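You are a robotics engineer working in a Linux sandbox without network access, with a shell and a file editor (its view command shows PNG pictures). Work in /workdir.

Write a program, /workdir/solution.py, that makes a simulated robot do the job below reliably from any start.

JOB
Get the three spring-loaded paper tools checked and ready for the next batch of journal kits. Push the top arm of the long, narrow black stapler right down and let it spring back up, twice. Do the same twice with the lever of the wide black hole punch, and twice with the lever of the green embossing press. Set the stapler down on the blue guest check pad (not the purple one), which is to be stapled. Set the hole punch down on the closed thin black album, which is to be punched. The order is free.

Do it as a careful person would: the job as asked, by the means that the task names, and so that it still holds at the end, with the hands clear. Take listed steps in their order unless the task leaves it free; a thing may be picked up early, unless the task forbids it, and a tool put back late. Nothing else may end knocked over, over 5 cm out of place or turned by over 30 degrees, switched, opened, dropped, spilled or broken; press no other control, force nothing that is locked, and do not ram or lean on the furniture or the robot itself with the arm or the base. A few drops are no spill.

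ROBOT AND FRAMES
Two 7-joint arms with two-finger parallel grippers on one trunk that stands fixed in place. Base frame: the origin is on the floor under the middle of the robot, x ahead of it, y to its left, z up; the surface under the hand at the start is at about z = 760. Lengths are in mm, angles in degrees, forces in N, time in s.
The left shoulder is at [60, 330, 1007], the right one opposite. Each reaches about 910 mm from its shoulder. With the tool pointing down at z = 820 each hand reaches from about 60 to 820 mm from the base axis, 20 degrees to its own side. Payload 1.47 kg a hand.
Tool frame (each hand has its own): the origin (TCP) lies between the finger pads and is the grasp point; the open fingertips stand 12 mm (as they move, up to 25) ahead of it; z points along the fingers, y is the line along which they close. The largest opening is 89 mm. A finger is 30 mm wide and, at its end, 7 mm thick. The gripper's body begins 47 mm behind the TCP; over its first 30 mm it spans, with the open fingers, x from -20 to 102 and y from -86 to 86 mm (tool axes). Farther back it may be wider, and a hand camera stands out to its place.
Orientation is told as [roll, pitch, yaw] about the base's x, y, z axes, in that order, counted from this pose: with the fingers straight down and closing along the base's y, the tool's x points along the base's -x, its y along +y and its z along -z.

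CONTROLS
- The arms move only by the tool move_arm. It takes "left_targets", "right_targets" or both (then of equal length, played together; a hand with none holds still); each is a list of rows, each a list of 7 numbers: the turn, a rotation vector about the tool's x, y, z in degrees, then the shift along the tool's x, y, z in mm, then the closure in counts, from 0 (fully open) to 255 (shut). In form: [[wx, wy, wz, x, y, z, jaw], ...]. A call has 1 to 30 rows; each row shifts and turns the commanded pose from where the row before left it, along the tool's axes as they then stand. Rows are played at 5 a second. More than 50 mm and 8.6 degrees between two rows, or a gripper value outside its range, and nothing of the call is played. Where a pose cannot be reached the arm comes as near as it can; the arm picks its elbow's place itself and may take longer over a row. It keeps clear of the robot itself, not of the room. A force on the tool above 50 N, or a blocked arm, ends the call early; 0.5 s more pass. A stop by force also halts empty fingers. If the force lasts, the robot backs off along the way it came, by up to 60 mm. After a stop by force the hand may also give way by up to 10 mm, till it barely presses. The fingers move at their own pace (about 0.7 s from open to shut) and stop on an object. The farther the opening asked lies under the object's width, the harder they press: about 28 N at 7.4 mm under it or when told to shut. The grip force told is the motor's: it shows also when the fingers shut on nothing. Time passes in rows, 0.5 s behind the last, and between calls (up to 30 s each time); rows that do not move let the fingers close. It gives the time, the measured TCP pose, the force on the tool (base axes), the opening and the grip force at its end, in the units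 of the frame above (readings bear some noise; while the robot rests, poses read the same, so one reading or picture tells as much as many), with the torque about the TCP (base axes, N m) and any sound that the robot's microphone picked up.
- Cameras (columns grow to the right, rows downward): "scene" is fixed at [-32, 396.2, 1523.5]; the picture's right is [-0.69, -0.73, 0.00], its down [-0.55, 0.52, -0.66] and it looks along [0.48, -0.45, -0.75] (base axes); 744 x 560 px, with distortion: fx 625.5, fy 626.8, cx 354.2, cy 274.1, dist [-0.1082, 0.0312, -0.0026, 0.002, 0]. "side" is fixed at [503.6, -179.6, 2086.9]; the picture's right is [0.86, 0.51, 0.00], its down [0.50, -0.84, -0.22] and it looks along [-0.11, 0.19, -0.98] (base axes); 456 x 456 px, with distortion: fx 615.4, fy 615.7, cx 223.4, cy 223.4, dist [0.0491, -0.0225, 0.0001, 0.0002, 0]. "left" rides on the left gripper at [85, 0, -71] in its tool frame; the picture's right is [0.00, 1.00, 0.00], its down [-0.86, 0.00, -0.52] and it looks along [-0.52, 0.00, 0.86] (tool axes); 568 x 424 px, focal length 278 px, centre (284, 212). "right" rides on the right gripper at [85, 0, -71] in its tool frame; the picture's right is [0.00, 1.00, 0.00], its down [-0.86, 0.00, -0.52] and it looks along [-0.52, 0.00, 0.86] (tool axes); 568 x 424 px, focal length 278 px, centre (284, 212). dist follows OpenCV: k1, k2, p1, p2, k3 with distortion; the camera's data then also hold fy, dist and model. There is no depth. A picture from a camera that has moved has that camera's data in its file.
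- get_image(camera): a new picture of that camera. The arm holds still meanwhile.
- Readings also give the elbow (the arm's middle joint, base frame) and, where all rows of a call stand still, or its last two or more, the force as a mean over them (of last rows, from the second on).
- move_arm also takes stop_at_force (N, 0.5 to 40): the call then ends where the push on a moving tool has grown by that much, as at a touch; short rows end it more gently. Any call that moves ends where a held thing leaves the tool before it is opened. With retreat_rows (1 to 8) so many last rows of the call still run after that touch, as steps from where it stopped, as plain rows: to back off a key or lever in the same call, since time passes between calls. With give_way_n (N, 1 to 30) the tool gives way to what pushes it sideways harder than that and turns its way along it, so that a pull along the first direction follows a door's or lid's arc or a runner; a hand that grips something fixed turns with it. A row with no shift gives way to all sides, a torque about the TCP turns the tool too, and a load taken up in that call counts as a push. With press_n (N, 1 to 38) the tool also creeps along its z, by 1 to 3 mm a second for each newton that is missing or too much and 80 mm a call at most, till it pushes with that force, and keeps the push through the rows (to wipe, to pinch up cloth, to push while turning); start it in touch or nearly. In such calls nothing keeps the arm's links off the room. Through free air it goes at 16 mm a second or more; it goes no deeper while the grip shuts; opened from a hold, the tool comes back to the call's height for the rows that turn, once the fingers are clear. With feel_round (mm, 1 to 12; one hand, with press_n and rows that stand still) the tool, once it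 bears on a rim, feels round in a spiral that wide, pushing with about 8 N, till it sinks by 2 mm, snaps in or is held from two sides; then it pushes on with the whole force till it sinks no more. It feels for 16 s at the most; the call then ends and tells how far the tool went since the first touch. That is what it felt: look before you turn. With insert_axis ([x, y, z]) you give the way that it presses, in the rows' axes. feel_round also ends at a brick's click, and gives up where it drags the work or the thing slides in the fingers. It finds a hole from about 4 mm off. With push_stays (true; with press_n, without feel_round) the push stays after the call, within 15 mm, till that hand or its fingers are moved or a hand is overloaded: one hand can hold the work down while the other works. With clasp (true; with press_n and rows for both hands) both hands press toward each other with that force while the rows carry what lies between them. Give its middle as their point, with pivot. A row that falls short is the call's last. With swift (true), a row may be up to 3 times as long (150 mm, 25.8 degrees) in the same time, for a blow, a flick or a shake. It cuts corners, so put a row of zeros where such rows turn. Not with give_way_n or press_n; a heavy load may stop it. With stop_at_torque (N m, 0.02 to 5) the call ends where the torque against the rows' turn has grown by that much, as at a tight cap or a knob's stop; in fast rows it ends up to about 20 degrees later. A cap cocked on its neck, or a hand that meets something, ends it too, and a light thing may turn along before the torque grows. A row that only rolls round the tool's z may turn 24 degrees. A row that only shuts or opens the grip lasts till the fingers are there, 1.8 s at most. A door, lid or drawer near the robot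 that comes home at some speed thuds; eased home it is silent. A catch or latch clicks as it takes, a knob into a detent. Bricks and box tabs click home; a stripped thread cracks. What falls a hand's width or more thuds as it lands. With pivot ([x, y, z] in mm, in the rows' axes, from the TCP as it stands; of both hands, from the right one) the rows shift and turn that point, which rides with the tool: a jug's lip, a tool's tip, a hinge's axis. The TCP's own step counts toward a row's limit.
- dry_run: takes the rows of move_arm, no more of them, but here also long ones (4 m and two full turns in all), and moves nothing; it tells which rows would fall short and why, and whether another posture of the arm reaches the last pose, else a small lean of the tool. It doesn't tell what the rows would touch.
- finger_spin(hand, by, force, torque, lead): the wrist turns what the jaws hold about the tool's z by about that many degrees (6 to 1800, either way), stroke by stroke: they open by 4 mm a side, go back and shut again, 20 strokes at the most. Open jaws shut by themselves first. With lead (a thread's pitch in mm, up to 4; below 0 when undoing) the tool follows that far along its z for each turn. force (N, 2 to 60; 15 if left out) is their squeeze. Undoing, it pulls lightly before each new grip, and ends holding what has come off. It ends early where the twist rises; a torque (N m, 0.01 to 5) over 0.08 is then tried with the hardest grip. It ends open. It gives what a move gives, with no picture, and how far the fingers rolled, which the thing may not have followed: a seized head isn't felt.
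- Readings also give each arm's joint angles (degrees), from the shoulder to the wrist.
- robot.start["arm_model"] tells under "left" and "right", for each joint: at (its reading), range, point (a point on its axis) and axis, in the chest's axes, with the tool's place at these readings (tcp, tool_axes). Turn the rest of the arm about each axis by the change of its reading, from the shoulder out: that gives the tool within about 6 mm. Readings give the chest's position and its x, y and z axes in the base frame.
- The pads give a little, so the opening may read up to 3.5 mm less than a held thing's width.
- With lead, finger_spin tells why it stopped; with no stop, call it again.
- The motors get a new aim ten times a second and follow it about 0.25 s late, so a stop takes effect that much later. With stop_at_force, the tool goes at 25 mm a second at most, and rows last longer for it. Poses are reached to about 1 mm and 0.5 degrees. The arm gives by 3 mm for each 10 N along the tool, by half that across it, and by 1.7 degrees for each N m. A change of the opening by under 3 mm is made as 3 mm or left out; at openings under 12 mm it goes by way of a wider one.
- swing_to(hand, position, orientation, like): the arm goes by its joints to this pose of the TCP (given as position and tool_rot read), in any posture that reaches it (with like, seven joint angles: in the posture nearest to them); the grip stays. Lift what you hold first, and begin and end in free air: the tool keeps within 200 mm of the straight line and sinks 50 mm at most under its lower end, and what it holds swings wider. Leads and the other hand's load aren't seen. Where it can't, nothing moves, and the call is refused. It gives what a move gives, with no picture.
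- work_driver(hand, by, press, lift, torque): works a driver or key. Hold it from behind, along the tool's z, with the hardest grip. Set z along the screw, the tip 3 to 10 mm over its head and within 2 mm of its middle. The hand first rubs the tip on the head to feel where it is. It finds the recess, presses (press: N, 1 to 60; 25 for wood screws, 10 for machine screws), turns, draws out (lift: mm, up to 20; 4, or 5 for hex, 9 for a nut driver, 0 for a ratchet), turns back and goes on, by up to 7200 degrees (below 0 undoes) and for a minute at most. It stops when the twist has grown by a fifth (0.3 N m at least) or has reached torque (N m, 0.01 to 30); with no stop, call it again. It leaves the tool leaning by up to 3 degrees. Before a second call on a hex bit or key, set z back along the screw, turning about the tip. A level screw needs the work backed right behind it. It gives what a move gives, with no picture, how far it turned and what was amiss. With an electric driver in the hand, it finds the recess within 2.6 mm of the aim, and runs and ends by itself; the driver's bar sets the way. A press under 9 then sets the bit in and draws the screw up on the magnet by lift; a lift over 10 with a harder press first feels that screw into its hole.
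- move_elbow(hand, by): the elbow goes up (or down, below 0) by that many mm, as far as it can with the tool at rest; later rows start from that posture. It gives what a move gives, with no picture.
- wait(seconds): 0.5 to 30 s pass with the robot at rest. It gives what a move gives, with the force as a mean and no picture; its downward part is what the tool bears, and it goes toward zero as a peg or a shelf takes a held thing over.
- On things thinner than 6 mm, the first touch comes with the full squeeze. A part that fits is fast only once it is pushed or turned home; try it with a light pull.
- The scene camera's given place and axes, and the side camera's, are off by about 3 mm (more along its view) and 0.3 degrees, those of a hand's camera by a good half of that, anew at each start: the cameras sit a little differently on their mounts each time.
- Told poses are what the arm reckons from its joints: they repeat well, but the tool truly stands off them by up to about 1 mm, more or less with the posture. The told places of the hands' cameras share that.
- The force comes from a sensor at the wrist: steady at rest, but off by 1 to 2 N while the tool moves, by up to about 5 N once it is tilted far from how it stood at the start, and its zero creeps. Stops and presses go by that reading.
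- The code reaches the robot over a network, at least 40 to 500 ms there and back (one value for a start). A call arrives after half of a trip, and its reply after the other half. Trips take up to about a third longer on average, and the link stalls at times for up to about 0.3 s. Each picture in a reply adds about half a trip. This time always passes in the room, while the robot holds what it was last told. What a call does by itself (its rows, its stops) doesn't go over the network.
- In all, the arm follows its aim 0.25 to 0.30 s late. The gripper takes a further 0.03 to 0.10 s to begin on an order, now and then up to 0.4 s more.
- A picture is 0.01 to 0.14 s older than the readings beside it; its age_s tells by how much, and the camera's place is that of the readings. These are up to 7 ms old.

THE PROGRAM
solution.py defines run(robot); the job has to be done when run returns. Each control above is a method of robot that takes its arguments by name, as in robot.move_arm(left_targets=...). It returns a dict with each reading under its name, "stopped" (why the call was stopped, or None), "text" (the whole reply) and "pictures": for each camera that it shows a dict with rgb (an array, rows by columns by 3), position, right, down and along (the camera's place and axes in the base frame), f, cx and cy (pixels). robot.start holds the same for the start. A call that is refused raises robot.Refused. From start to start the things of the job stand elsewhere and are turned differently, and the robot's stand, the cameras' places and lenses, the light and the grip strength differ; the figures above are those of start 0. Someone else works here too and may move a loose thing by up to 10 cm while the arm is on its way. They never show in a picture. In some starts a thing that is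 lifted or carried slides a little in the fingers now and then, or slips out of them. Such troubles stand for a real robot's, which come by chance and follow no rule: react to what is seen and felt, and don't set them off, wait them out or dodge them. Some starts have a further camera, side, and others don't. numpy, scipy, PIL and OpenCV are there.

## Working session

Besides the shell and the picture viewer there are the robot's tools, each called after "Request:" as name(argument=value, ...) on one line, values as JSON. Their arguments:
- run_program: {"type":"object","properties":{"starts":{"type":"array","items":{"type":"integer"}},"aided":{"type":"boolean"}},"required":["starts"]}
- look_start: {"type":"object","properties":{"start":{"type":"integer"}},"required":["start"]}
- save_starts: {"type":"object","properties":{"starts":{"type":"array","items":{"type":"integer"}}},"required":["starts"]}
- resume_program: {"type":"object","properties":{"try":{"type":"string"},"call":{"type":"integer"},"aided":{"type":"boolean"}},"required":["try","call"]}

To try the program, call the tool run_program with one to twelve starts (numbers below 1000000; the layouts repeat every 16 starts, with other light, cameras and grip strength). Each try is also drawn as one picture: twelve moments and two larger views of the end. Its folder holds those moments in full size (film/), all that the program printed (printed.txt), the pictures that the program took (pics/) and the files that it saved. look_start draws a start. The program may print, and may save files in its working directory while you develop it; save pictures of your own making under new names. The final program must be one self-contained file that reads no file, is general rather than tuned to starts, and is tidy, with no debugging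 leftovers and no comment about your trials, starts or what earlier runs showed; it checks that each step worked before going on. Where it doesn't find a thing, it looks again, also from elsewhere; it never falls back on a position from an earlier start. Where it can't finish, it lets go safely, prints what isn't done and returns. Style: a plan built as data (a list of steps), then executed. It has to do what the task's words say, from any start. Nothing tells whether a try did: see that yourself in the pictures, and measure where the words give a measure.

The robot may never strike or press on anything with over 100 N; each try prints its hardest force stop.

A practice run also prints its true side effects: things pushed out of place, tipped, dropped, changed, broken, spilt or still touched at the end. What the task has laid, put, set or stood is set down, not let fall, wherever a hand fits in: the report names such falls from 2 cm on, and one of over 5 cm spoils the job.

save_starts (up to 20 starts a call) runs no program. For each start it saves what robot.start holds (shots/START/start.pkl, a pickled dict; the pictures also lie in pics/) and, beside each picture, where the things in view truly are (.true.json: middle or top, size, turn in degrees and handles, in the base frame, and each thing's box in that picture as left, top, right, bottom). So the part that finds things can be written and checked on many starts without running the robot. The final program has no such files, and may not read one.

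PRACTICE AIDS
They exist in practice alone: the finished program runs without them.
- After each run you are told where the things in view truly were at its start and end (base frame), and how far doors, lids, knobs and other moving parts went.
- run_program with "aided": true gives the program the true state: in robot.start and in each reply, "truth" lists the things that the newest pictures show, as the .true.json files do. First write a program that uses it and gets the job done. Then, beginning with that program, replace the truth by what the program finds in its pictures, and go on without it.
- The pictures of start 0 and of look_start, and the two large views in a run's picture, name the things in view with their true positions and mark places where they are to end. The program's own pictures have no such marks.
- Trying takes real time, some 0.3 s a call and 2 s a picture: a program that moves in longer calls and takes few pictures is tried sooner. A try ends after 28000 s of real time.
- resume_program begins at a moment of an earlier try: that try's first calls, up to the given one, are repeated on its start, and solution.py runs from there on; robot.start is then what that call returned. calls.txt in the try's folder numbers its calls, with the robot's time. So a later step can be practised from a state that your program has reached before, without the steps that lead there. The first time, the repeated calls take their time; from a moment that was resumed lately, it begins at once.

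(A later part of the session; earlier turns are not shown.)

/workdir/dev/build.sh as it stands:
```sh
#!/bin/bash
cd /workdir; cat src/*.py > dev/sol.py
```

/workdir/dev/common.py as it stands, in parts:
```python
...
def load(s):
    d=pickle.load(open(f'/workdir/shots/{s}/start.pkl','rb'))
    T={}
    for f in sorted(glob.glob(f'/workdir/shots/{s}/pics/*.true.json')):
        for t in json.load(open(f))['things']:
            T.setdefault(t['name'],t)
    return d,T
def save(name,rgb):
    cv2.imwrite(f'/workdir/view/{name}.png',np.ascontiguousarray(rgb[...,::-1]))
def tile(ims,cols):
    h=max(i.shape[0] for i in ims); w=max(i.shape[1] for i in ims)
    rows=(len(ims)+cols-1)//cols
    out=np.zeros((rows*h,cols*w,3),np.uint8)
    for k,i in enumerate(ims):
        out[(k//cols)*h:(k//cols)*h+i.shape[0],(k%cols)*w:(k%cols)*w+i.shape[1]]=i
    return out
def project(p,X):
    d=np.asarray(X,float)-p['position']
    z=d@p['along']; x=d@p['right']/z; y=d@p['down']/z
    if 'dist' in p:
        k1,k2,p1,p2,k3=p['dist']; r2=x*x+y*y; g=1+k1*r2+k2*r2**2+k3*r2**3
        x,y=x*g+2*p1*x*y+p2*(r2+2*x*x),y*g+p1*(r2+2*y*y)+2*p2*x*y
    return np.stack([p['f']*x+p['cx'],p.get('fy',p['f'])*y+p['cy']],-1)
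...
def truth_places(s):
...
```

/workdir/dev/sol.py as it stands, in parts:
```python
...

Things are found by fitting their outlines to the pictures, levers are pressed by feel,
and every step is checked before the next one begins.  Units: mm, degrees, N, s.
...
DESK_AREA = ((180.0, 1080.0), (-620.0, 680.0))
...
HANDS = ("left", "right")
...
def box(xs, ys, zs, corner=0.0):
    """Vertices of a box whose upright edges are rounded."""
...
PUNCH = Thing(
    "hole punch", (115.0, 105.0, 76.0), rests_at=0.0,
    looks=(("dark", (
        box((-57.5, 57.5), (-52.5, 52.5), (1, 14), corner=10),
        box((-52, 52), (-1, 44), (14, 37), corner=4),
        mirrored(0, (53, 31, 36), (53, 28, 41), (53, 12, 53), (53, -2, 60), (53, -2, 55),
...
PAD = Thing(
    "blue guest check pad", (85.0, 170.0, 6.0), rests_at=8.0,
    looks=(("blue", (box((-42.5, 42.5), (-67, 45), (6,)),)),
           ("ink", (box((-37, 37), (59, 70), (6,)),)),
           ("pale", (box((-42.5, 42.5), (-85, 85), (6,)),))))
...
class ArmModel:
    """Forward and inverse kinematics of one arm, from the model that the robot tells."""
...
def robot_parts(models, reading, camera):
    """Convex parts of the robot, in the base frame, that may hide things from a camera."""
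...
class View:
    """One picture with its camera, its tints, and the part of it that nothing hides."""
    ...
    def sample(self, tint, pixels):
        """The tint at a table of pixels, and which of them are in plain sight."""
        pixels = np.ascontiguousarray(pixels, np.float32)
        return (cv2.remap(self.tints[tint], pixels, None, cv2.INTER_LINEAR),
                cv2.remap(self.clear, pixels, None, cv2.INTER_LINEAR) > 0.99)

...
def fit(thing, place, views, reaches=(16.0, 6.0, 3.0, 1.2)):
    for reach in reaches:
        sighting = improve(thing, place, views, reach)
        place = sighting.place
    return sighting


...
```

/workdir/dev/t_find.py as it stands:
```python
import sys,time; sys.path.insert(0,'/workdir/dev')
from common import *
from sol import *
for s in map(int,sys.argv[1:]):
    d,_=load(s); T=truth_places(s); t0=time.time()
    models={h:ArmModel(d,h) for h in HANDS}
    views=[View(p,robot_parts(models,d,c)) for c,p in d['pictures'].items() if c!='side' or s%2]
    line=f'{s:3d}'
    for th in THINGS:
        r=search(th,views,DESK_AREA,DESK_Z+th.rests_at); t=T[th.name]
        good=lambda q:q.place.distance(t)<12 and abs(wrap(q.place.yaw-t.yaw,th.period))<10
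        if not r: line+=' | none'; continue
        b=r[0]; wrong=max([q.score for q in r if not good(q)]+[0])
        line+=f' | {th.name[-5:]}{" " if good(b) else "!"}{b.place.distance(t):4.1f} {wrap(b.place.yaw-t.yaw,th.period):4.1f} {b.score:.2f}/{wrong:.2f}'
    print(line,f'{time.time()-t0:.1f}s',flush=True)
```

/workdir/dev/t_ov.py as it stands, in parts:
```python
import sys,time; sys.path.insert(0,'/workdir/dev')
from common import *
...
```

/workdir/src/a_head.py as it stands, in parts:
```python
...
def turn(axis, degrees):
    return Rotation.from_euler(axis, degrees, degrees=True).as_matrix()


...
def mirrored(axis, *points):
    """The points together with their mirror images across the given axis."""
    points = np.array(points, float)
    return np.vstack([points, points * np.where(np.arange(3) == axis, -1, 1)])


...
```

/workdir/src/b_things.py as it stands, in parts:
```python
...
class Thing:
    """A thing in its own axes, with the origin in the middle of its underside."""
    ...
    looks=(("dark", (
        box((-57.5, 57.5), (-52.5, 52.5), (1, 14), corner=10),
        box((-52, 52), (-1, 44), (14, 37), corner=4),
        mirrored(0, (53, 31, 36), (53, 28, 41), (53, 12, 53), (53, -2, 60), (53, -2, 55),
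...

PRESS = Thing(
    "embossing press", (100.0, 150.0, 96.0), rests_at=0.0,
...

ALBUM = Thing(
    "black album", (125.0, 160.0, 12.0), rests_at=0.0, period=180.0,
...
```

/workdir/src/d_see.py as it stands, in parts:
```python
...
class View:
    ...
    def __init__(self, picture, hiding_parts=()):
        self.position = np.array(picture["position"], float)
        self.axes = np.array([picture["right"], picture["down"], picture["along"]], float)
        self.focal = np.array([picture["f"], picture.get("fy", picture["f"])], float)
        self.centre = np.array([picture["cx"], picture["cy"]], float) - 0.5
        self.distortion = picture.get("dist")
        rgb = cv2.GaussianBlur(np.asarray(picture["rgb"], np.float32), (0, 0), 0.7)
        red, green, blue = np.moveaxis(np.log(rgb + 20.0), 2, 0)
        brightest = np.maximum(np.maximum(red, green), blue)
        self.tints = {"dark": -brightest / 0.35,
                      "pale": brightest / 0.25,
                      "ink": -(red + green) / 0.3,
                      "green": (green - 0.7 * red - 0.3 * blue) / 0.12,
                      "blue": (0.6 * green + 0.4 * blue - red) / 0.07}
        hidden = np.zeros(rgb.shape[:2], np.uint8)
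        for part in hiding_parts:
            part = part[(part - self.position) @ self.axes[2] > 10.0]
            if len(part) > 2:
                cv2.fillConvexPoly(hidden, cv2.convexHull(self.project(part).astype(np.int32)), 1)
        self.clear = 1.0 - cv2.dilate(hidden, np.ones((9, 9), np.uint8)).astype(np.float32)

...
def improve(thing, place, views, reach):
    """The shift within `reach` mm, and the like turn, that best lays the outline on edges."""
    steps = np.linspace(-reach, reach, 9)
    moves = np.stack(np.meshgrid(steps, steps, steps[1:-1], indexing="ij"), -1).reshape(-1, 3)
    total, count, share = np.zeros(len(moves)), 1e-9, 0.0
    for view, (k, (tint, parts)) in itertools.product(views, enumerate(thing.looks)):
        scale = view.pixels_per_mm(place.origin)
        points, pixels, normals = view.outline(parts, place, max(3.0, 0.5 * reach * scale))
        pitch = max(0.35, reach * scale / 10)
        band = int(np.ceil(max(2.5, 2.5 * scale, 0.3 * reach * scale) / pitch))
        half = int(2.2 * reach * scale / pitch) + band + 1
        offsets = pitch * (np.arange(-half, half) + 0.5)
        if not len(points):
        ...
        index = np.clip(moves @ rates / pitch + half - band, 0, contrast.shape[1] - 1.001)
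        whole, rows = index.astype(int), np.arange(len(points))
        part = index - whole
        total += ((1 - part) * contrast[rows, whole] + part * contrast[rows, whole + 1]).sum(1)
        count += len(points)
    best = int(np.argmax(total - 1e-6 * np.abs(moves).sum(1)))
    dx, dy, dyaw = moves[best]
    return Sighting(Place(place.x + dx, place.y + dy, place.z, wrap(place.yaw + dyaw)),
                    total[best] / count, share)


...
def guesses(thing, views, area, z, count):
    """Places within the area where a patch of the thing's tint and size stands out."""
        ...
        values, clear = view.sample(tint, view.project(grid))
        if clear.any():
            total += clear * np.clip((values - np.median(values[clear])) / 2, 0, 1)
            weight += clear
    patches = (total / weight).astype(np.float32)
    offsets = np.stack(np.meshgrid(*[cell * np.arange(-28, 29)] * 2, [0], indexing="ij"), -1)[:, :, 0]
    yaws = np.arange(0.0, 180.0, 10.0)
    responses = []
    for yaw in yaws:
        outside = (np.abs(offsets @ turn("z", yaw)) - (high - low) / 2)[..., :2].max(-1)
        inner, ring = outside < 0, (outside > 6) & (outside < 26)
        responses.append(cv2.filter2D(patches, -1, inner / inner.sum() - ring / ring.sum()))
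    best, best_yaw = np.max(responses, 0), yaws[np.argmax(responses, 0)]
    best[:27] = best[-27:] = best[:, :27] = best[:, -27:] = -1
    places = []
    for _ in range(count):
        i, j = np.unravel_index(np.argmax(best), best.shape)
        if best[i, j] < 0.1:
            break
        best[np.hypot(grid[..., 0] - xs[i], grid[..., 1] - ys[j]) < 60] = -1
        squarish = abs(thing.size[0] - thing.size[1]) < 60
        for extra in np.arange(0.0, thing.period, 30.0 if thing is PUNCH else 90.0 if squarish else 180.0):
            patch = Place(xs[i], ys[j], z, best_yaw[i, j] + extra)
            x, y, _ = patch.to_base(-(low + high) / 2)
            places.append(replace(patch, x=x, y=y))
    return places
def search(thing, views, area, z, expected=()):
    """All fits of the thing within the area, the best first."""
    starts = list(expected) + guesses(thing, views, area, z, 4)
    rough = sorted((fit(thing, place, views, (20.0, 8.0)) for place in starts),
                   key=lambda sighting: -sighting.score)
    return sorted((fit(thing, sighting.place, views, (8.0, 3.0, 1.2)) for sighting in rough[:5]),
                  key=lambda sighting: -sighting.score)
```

View /workdir/view/a.png

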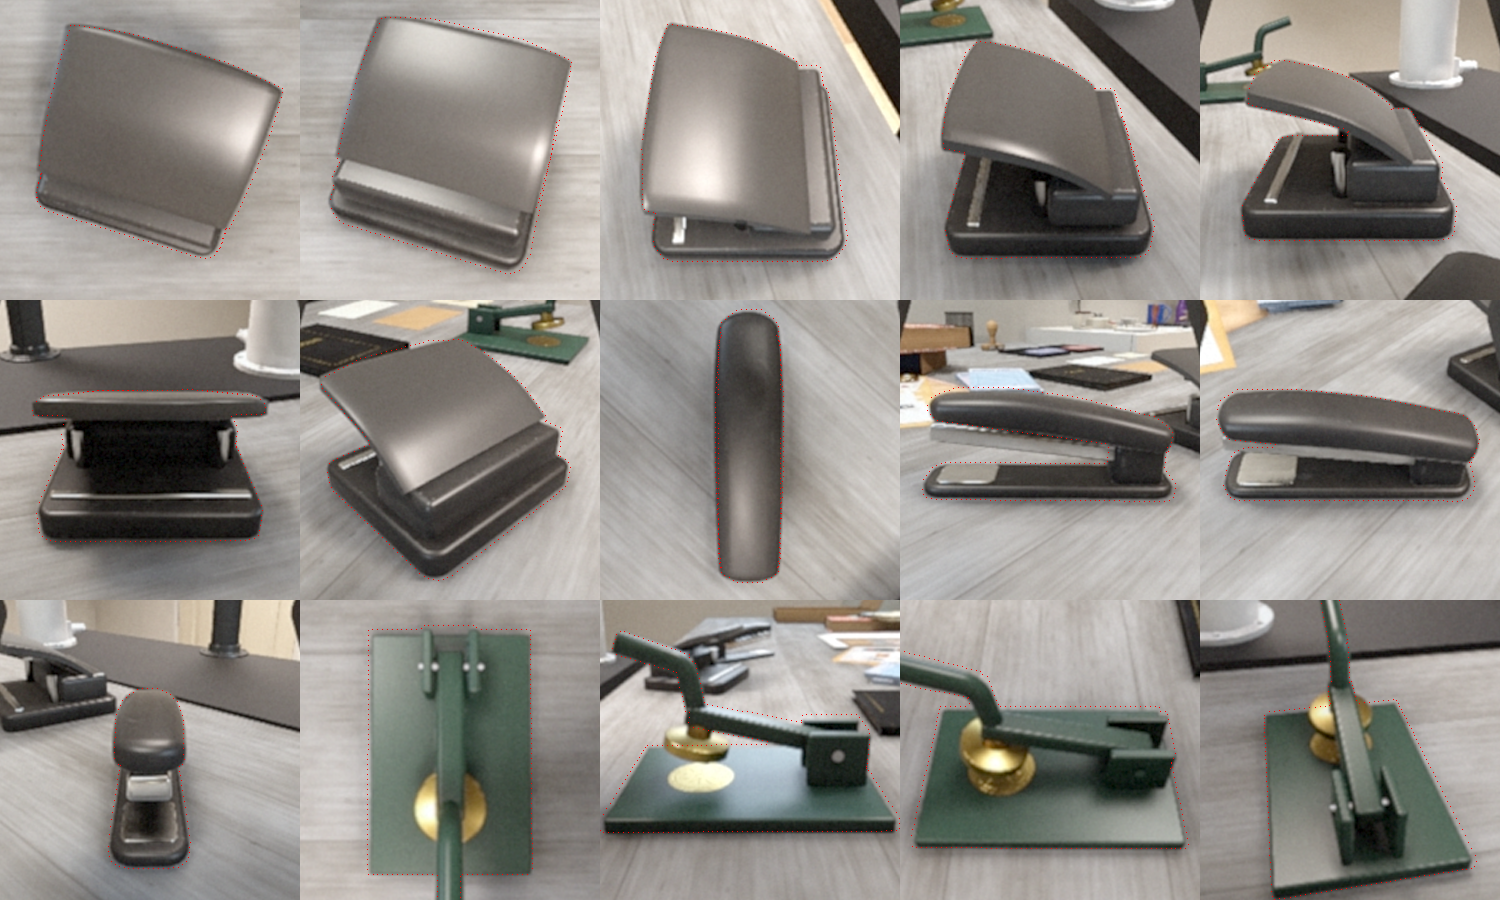

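```bash
cd /workdir; python3 - <<'E'
import re
s=open('src/d_see.py').read()
old=s[s.index("    for yaw in yaws:\n        outside"):s.index("    best, best_yaw =")]
new='''    for yaw in yaws:
        local = (offsets @ turn("z", yaw))[..., :2]
        outside = np.abs(local) - (high - low)[:2] / 2
        zones = [outside.max(-1) < 0] + [
            (np.abs(outside[..., k] - 18) < 10) & (outside[..., 1 - k] < 0) & (side * local[..., k] > 0)
            for k in (0, 1) for side in (1, -1)]
        inner, *sides = (cv2.filter2D(patches, -1, zone / zone.sum()) for zone in zones)
        responses.append(inner - np.sort(sides, 0)[2:].mean(0))
'''
s=s.replace(old,new)
s=s.replace("if best[i, j] < 0.1:","if best[i, j] < 0.03:")
s=s.replace('''"blue": (0.6''','''"brass": (red - blue) / 0.4,
                      "blue": (0.6''')
s=s.replace("guesses(thing, views, area, z, 4)","guesses(thing, views, area, z, 5)")
s=s.replace("total, count, share = np.zeros(len(moves)), 1e-9, 0.0","total, count, share = np.zeros(len(moves)), 1e-9, 0.0")
s=s.replace("total[best] / count, share)","total[best] / count * min(1.0, share / 0.7), share)")
s=s.replace("rough[:5]","rough[:6]")
open('src/d_see.py','w').write(s)
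s=open('src/b_things.py').read()
old=s[s.index("PRESS = Thing("):s.index("ALBUM = Thing(")]
new='''PRESS_PARTS = (
    box((-49, 49), (-74, 74), (1, 8)),
    box((-15, 15), (33, 67), (8, 42)),
    mirrored(0, (7, 55, 24), (7, 55, 35), (7, -35, 42), (7, -33, 53)),
    mirrored(0, (5, -26, 50), (5, -36, 50), (5, -31, 78), (5, -41, 76)),
    mirrored(0, (5, -33, 81), (5, -39, 73), (5, -71, 95), (5, -75, 84)))

PRESS = Thing(
    "embossing press", (100.0, 150.0, 96.0), rests_at=0.0,
    looks=(("green", PRESS_PARTS), ("dark", PRESS_PARTS),
           ("brass", (box((-20, 20), (-51, -11), (10, 31), corner=20),))))

'''
s=s.replace(old,new)
s=s.replace("box((-57.5, 57.5), (-52.5, 52.5), (1, 14), corner=10)","box((-57, 57), (-52, 52), (1, 13.5), corner=10)")
s=s.replace("box((-52, 52), (-1, 44), (14, 37), corner=4)","box((-52, 52), (-1, 43.5), (14, 36.5), corner=4)")
open('src/b_things.py','w').write(s)
E
dev/build.sh; export OMP_NUM_THREADS=1; (python3 dev/t_find.py $(seq 0 17) > /tmp/a.txt &  python3 dev/t_find.py $(seq 18 35) > /tmp/b.txt; wait); cat /tmp/a.txt /tmp/b.txt | sed 's/album//; s/punch//; s/press//; s/apler//; s/k pad//'
```

```text
  0 |   2.4  0.0 0.83/0.55 | !563.3 152.8 0.47/0.47 |   1.2  0.0 0.66/0.50 |   1.3  0.7 0.82/0.62 |   0.7  1.3 0.66/0.47 6.6s
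  1 |   1.0  0.0 0.87/0.40 |   0.9  0.3 0.64/0.42 |   2.5 -0.3 0.62/0.42 |   0.8  0.2 0.64/0.46 |   1.3  0.2 0.64/0.50 8.3s
  2 |   3.8 -1.0 0.93/0.43 | !775.1 -149.2 0.44/0.44 |   0.7  0.0 0.68/0.51 |   1.6 -1.2 0.75/0.71 |   1.9  0.2 0.76/0.53 7.2s
  3 |   2.1 -0.2 0.93/0.47 |   0.8 -0.8 0.81/0.61 |   1.0  0.0 0.73/0.52 |   1.1  0.0 0.72/0.59 | !376.4 127.0 0.28/0.28 8.2s
  4 |   2.5 -0.7 0.89/0.42 |   1.0  1.0 0.71/0.50 |   1.2  1.2 0.47/0.37 | !608.7 147.5 0.49/0.49 | !611.3 -52.4 0.40/0.40 6.7s
  5 |   1.6 -0.3 0.94/0.49 |   2.0  0.8 0.76/0.45 |   1.0  0.0 0.62/0.54 |   1.8  0.3 0.76/0.58 |   1.4  1.0 0.77/0.53 7.6s
  6 |   2.8 -0.3 0.86/0.69 | !784.1 113.0 0.57/0.57 |   4.9  0.0 0.69/0.55 |   1.8 -1.3 0.68/0.52 |   5.6  0.2 0.72/0.50 6.5s
  7 |   2.0  0.0 0.88/0.63 |   0.6  0.0 0.73/0.47 |   1.3  0.0 0.70/0.47 |   0.8  0.0 0.83/0.61 |   2.2  0.6 0.72/0.55 7.9s
  8 |   2.9 -0.8 0.94/0.62 |   1.1 -1.0 0.80/0.48 |   2.2  0.0 0.70/0.51 |   1.2 -1.2 0.74/0.45 | !28.9  9.9 0.39/0.39 7.6s
  9 |   3.2  0.0 0.93/0.54 |   2.0 -1.8 0.67/0.55 |   3.0  0.3 0.63/0.45 |   2.4  0.6 0.87/0.71 |   3.5 -3.8 0.65/0.50 8.1s
 10 |   7.1  0.0 0.86/0.41 | !661.8 -164.0 0.57/0.57 |   2.6  0.0 0.61/0.48 | ! 3.5 -175.0 0.52/0.52 |   7.0  0.2 0.70/0.50 6.9s
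 11 |   2.2 -1.0 0.84/0.41 |   2.1  0.0 0.70/0.58 |   0.4  0.0 0.60/0.40 |   1.6  0.0 0.84/0.63 |   1.8  0.2 0.76/0.53 7.8s
 12 |   4.1  0.8 0.93/0.55 | !387.5 -118.8 0.64/0.64 |   2.8  0.0 0.65/0.49 |   1.3  0.2 0.72/0.66 |   3.4  0.2 0.79/0.58 7.3s
 13 |   4.9 -1.0 0.93/0.48 | !665.6 157.2 0.47/0.47 |   3.3 -0.8 0.64/0.45 |   3.5 -0.8 0.80/0.57 |   4.4  0.2 0.78/0.57 7.4s
 14 |   5.5  0.8 0.90/0.58 | !818.4 25.5 0.48/0.48 |   2.6 -0.3 0.58/0.36 |   2.1 -0.2 0.70/0.53 |   3.4 -0.2 0.76/0.56 6.7s
 15 |   1.2  0.0 0.87/0.55 |   0.8 -1.8 0.66/0.42 |   0.2  0.0 0.63/0.46 |   1.2 -0.2 0.67/0.50 |   0.9  0.2 0.75/0.56 7.9s
 16 |   4.5 -0.3 0.81/0.56 |   3.8 -1.0 0.55/0.34 | ! 3.5 -179.2 0.31/0.31 |   2.1  0.0 0.67/0.58 |   5.4  0.7 0.66/0.51 5.8s
 17 |   6.3 -0.8 0.80/0.45 |   4.9  1.0 0.55/0.37 |   0.8  0.8 0.43/0.33 |   2.5 -0.6 0.70/0.56 |   2.3  1.0 0.63/0.45 7.4s
 18 |   6.0 -0.6 0.96/0.62 | !361.2 -20.2 0.66/0.66 |   3.1 -0.8 0.60/0.49 |   2.0  0.1 0.74/0.58 |   4.6 -3.8 0.63/0.45 7.1s
 19 |   4.6 -0.2 0.96/0.51 |   4.0 -0.8 0.62/0.53 |   4.0  0.3 0.66/0.44 |   4.9  0.8 0.67/0.53 |   5.4  0.2 0.81/0.60 8.5s
 20 |   2.3 -0.6 0.79/0.58 |   3.5  0.0 0.57/0.49 |   4.1  0.0 0.51/0.36 |   3.1  0.4 0.64/0.50 |   3.9  0.0 0.54/0.38 6.8s
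 21 |   2.4 -0.2 0.75/0.47 |   3.5  0.8 0.60/0.47 |   3.0  0.0 0.49/0.40 |   0.8  0.8 0.71/0.57 |   4.6  0.1 0.59/0.45 7.9s
 22 |   1.3 -0.7 0.91/0.58 |   1.0 -1.0 0.45/0.44 |   1.1  0.8 0.61/0.43 |   1.3 -0.2 0.74/0.48 |   3.4  0.2 0.79/0.54 7.1s
 23 |   2.1  0.0 0.88/0.54 |   6.1  0.0 0.54/0.39 |   2.0  0.0 0.58/0.46 |   4.7 -0.8 0.55/0.49 |   5.0  0.2 0.73/0.57 8.8s
 24 |   4.2  0.0 0.91/0.48 |   1.2 -0.2 0.79/0.56 |   3.0  0.0 0.77/0.56 |   3.6 -1.0 0.66/0.57 |   3.0 -3.8 0.54/0.36 6.6s
 25 |   5.8  0.0 0.86/0.66 |   2.2 -0.7 0.59/0.47 |   3.4  0.0 0.74/0.52 |   4.1  1.0 0.77/0.58 |   4.7  0.2 0.76/0.56 7.3s
 26 |   0.8  0.0 0.93/0.55 |   2.2 -1.2 0.75/0.49 |   1.3  0.8 0.76/0.50 |   0.4  0.3 0.81/0.51 |   1.6 -3.8 0.60/0.45 6.9s
 27 |   1.6  0.0 0.77/0.38 | !577.8 87.6 0.52/0.52 |   0.5  0.8 0.58/0.47 | !703.2 33.8 0.57/0.57 |   4.6  0.2 0.55/0.39 8.2s
 28 |   2.0  0.0 0.93/0.57 |   1.8  0.4 0.66/0.59 |   2.4  0.3 0.58/0.42 |   2.4  0.2 0.75/0.64 |   0.8  0.4 0.76/0.53 7.1s
 29 |   1.2 -0.2 0.97/0.51 |   1.0  0.0 0.65/0.46 |   0.8  0.0 0.73/0.57 |   2.0  0.0 0.86/0.62 |   1.0  0.3 0.75/0.55 8.2s
 30 |   4.1  0.0 0.94/0.67 |   1.0  0.0 0.75/0.54 |   1.8  0.4 0.73/0.53 |   1.8  0.2 0.81/0.59 | !370.7 126.0 0.32/0.32 7.5s
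 31 |   2.6 -0.6 0.81/0.44 |   1.4 -1.0 0.73/0.56 |   1.7  0.9 0.45/0.36 |   0.6 -0.2 0.75/0.60 |   1.4  0.2 0.68/0.51 7.5s
 32 |   2.1 -0.7 0.82/0.42 |   3.2  0.1 0.49/0.47 |   0.8 -0.4 0.51/0.42 | !738.9 -25.2 0.84/0.84 | !391.3 -52.9 0.34/0.34 6.2s
 33 |   3.1 -1.0 0.93/0.53 |   2.4  0.2 0.70/0.62 |   3.5 -0.8 0.70/0.49 |   3.0  0.2 0.73/0.49 |   3.4 -0.2 0.71/0.49 7.0s
 34 |   5.0 -0.2 0.77/0.48 | !720.3 -75.8 0.57/0.57 |   2.5  0.0 0.60/0.42 | ! 4.8 178.3 0.58/0.58 |   1.8 -3.8 0.52/0.44 6.1s
 35 |   4.0 -0.2 0.87/0.46 |   0.4 -0.2 0.51/0.36 |   1.5  0.8 0.54/0.35 |   3.4 -0.8 0.59/0.46 |   2.9 -3.8 0.48/0.39 7.0s
```

```bash
cd /workdir; cat > dev/t_map.py <<'E'
import sys,time; sys.path.insert(0,'/workdir/dev')
from common import *
from sol import *
ims=[]
for s,th in [(0,PUNCH),(12,PUNCH),(18,PUNCH),(4,PAD)]:
    d,_=load(s); T=truth_places(s)
    models={h:ArmModel(d,h) for h in HANDS}
    cams=['scene','left','right']
    views=[View(d['pictures'][c],robot_parts(models,d,c)) for c in cams]
    xs,ys=(np.arange(lo-110,hi+110,4.) for lo,hi in DESK_AREA)
    grid=np.stack(np.meshgrid(xs,ys,[774.],indexing='ij'),-1)[:,:,0]
    tot=0;w=.05
    for c,v in zip(cams,views):
        px=v.project(grid).astype(np.float32); val,cl=v.sample(th.looks[0][0],px)
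        ims.append((cv2.remap(d['pictures'][c]['rgb'],px,None,1)*(0.4+.6*cl[...,None])).astype(np.uint8))
        tot=tot+cl*np.clip((val-np.median(val[cl]))/2,0,1); w=w+cl
    im=np.repeat((255*tot/w).astype(np.uint8)[...,None],3,2)
    for g in guesses(th,views,DESK_AREA,760+th.rests_at,5): cv2.circle(im,(int((g.y-ys[0])/4),int((g.x-xs[0])/4)),3,(255,0,0),-1)
    ims.append(im); print(fit(th,T[th.name],views,(6,3,1.2)))
save('a',tile(ims,4))
E
python3 dev/t_map.py
```

```text
Sighting(place=Place(x=np.float64(322.5), y=np.float64(62.3), z=760.0, yaw=np.float64(72.69999999999999)), score=np.float64(0.6449369035117642), share=np.float64(1.0))
Sighting(place=Place(x=np.float64(481.05), y=np.float64(-115.95), z=760.0, yaw=np.float64(19.55000000000001)), score=np.float64(0.5913734410110306), share=np.float64(1.0))
Sighting(place=Place(x=np.float64(350.5), y=np.float64(74.5), z=760.0, yaw=np.float64(10.0)), score=np.float64(0.5038232110232036), share=np.float64(1.0))
Sighting(place=Place(x=np.float64(682.7), y=np.float64(51.95), z=768.0, yaw=np.float64(-124.95)), score=np.float64(0.5072176425278732), share=np.float64(1.0))
```

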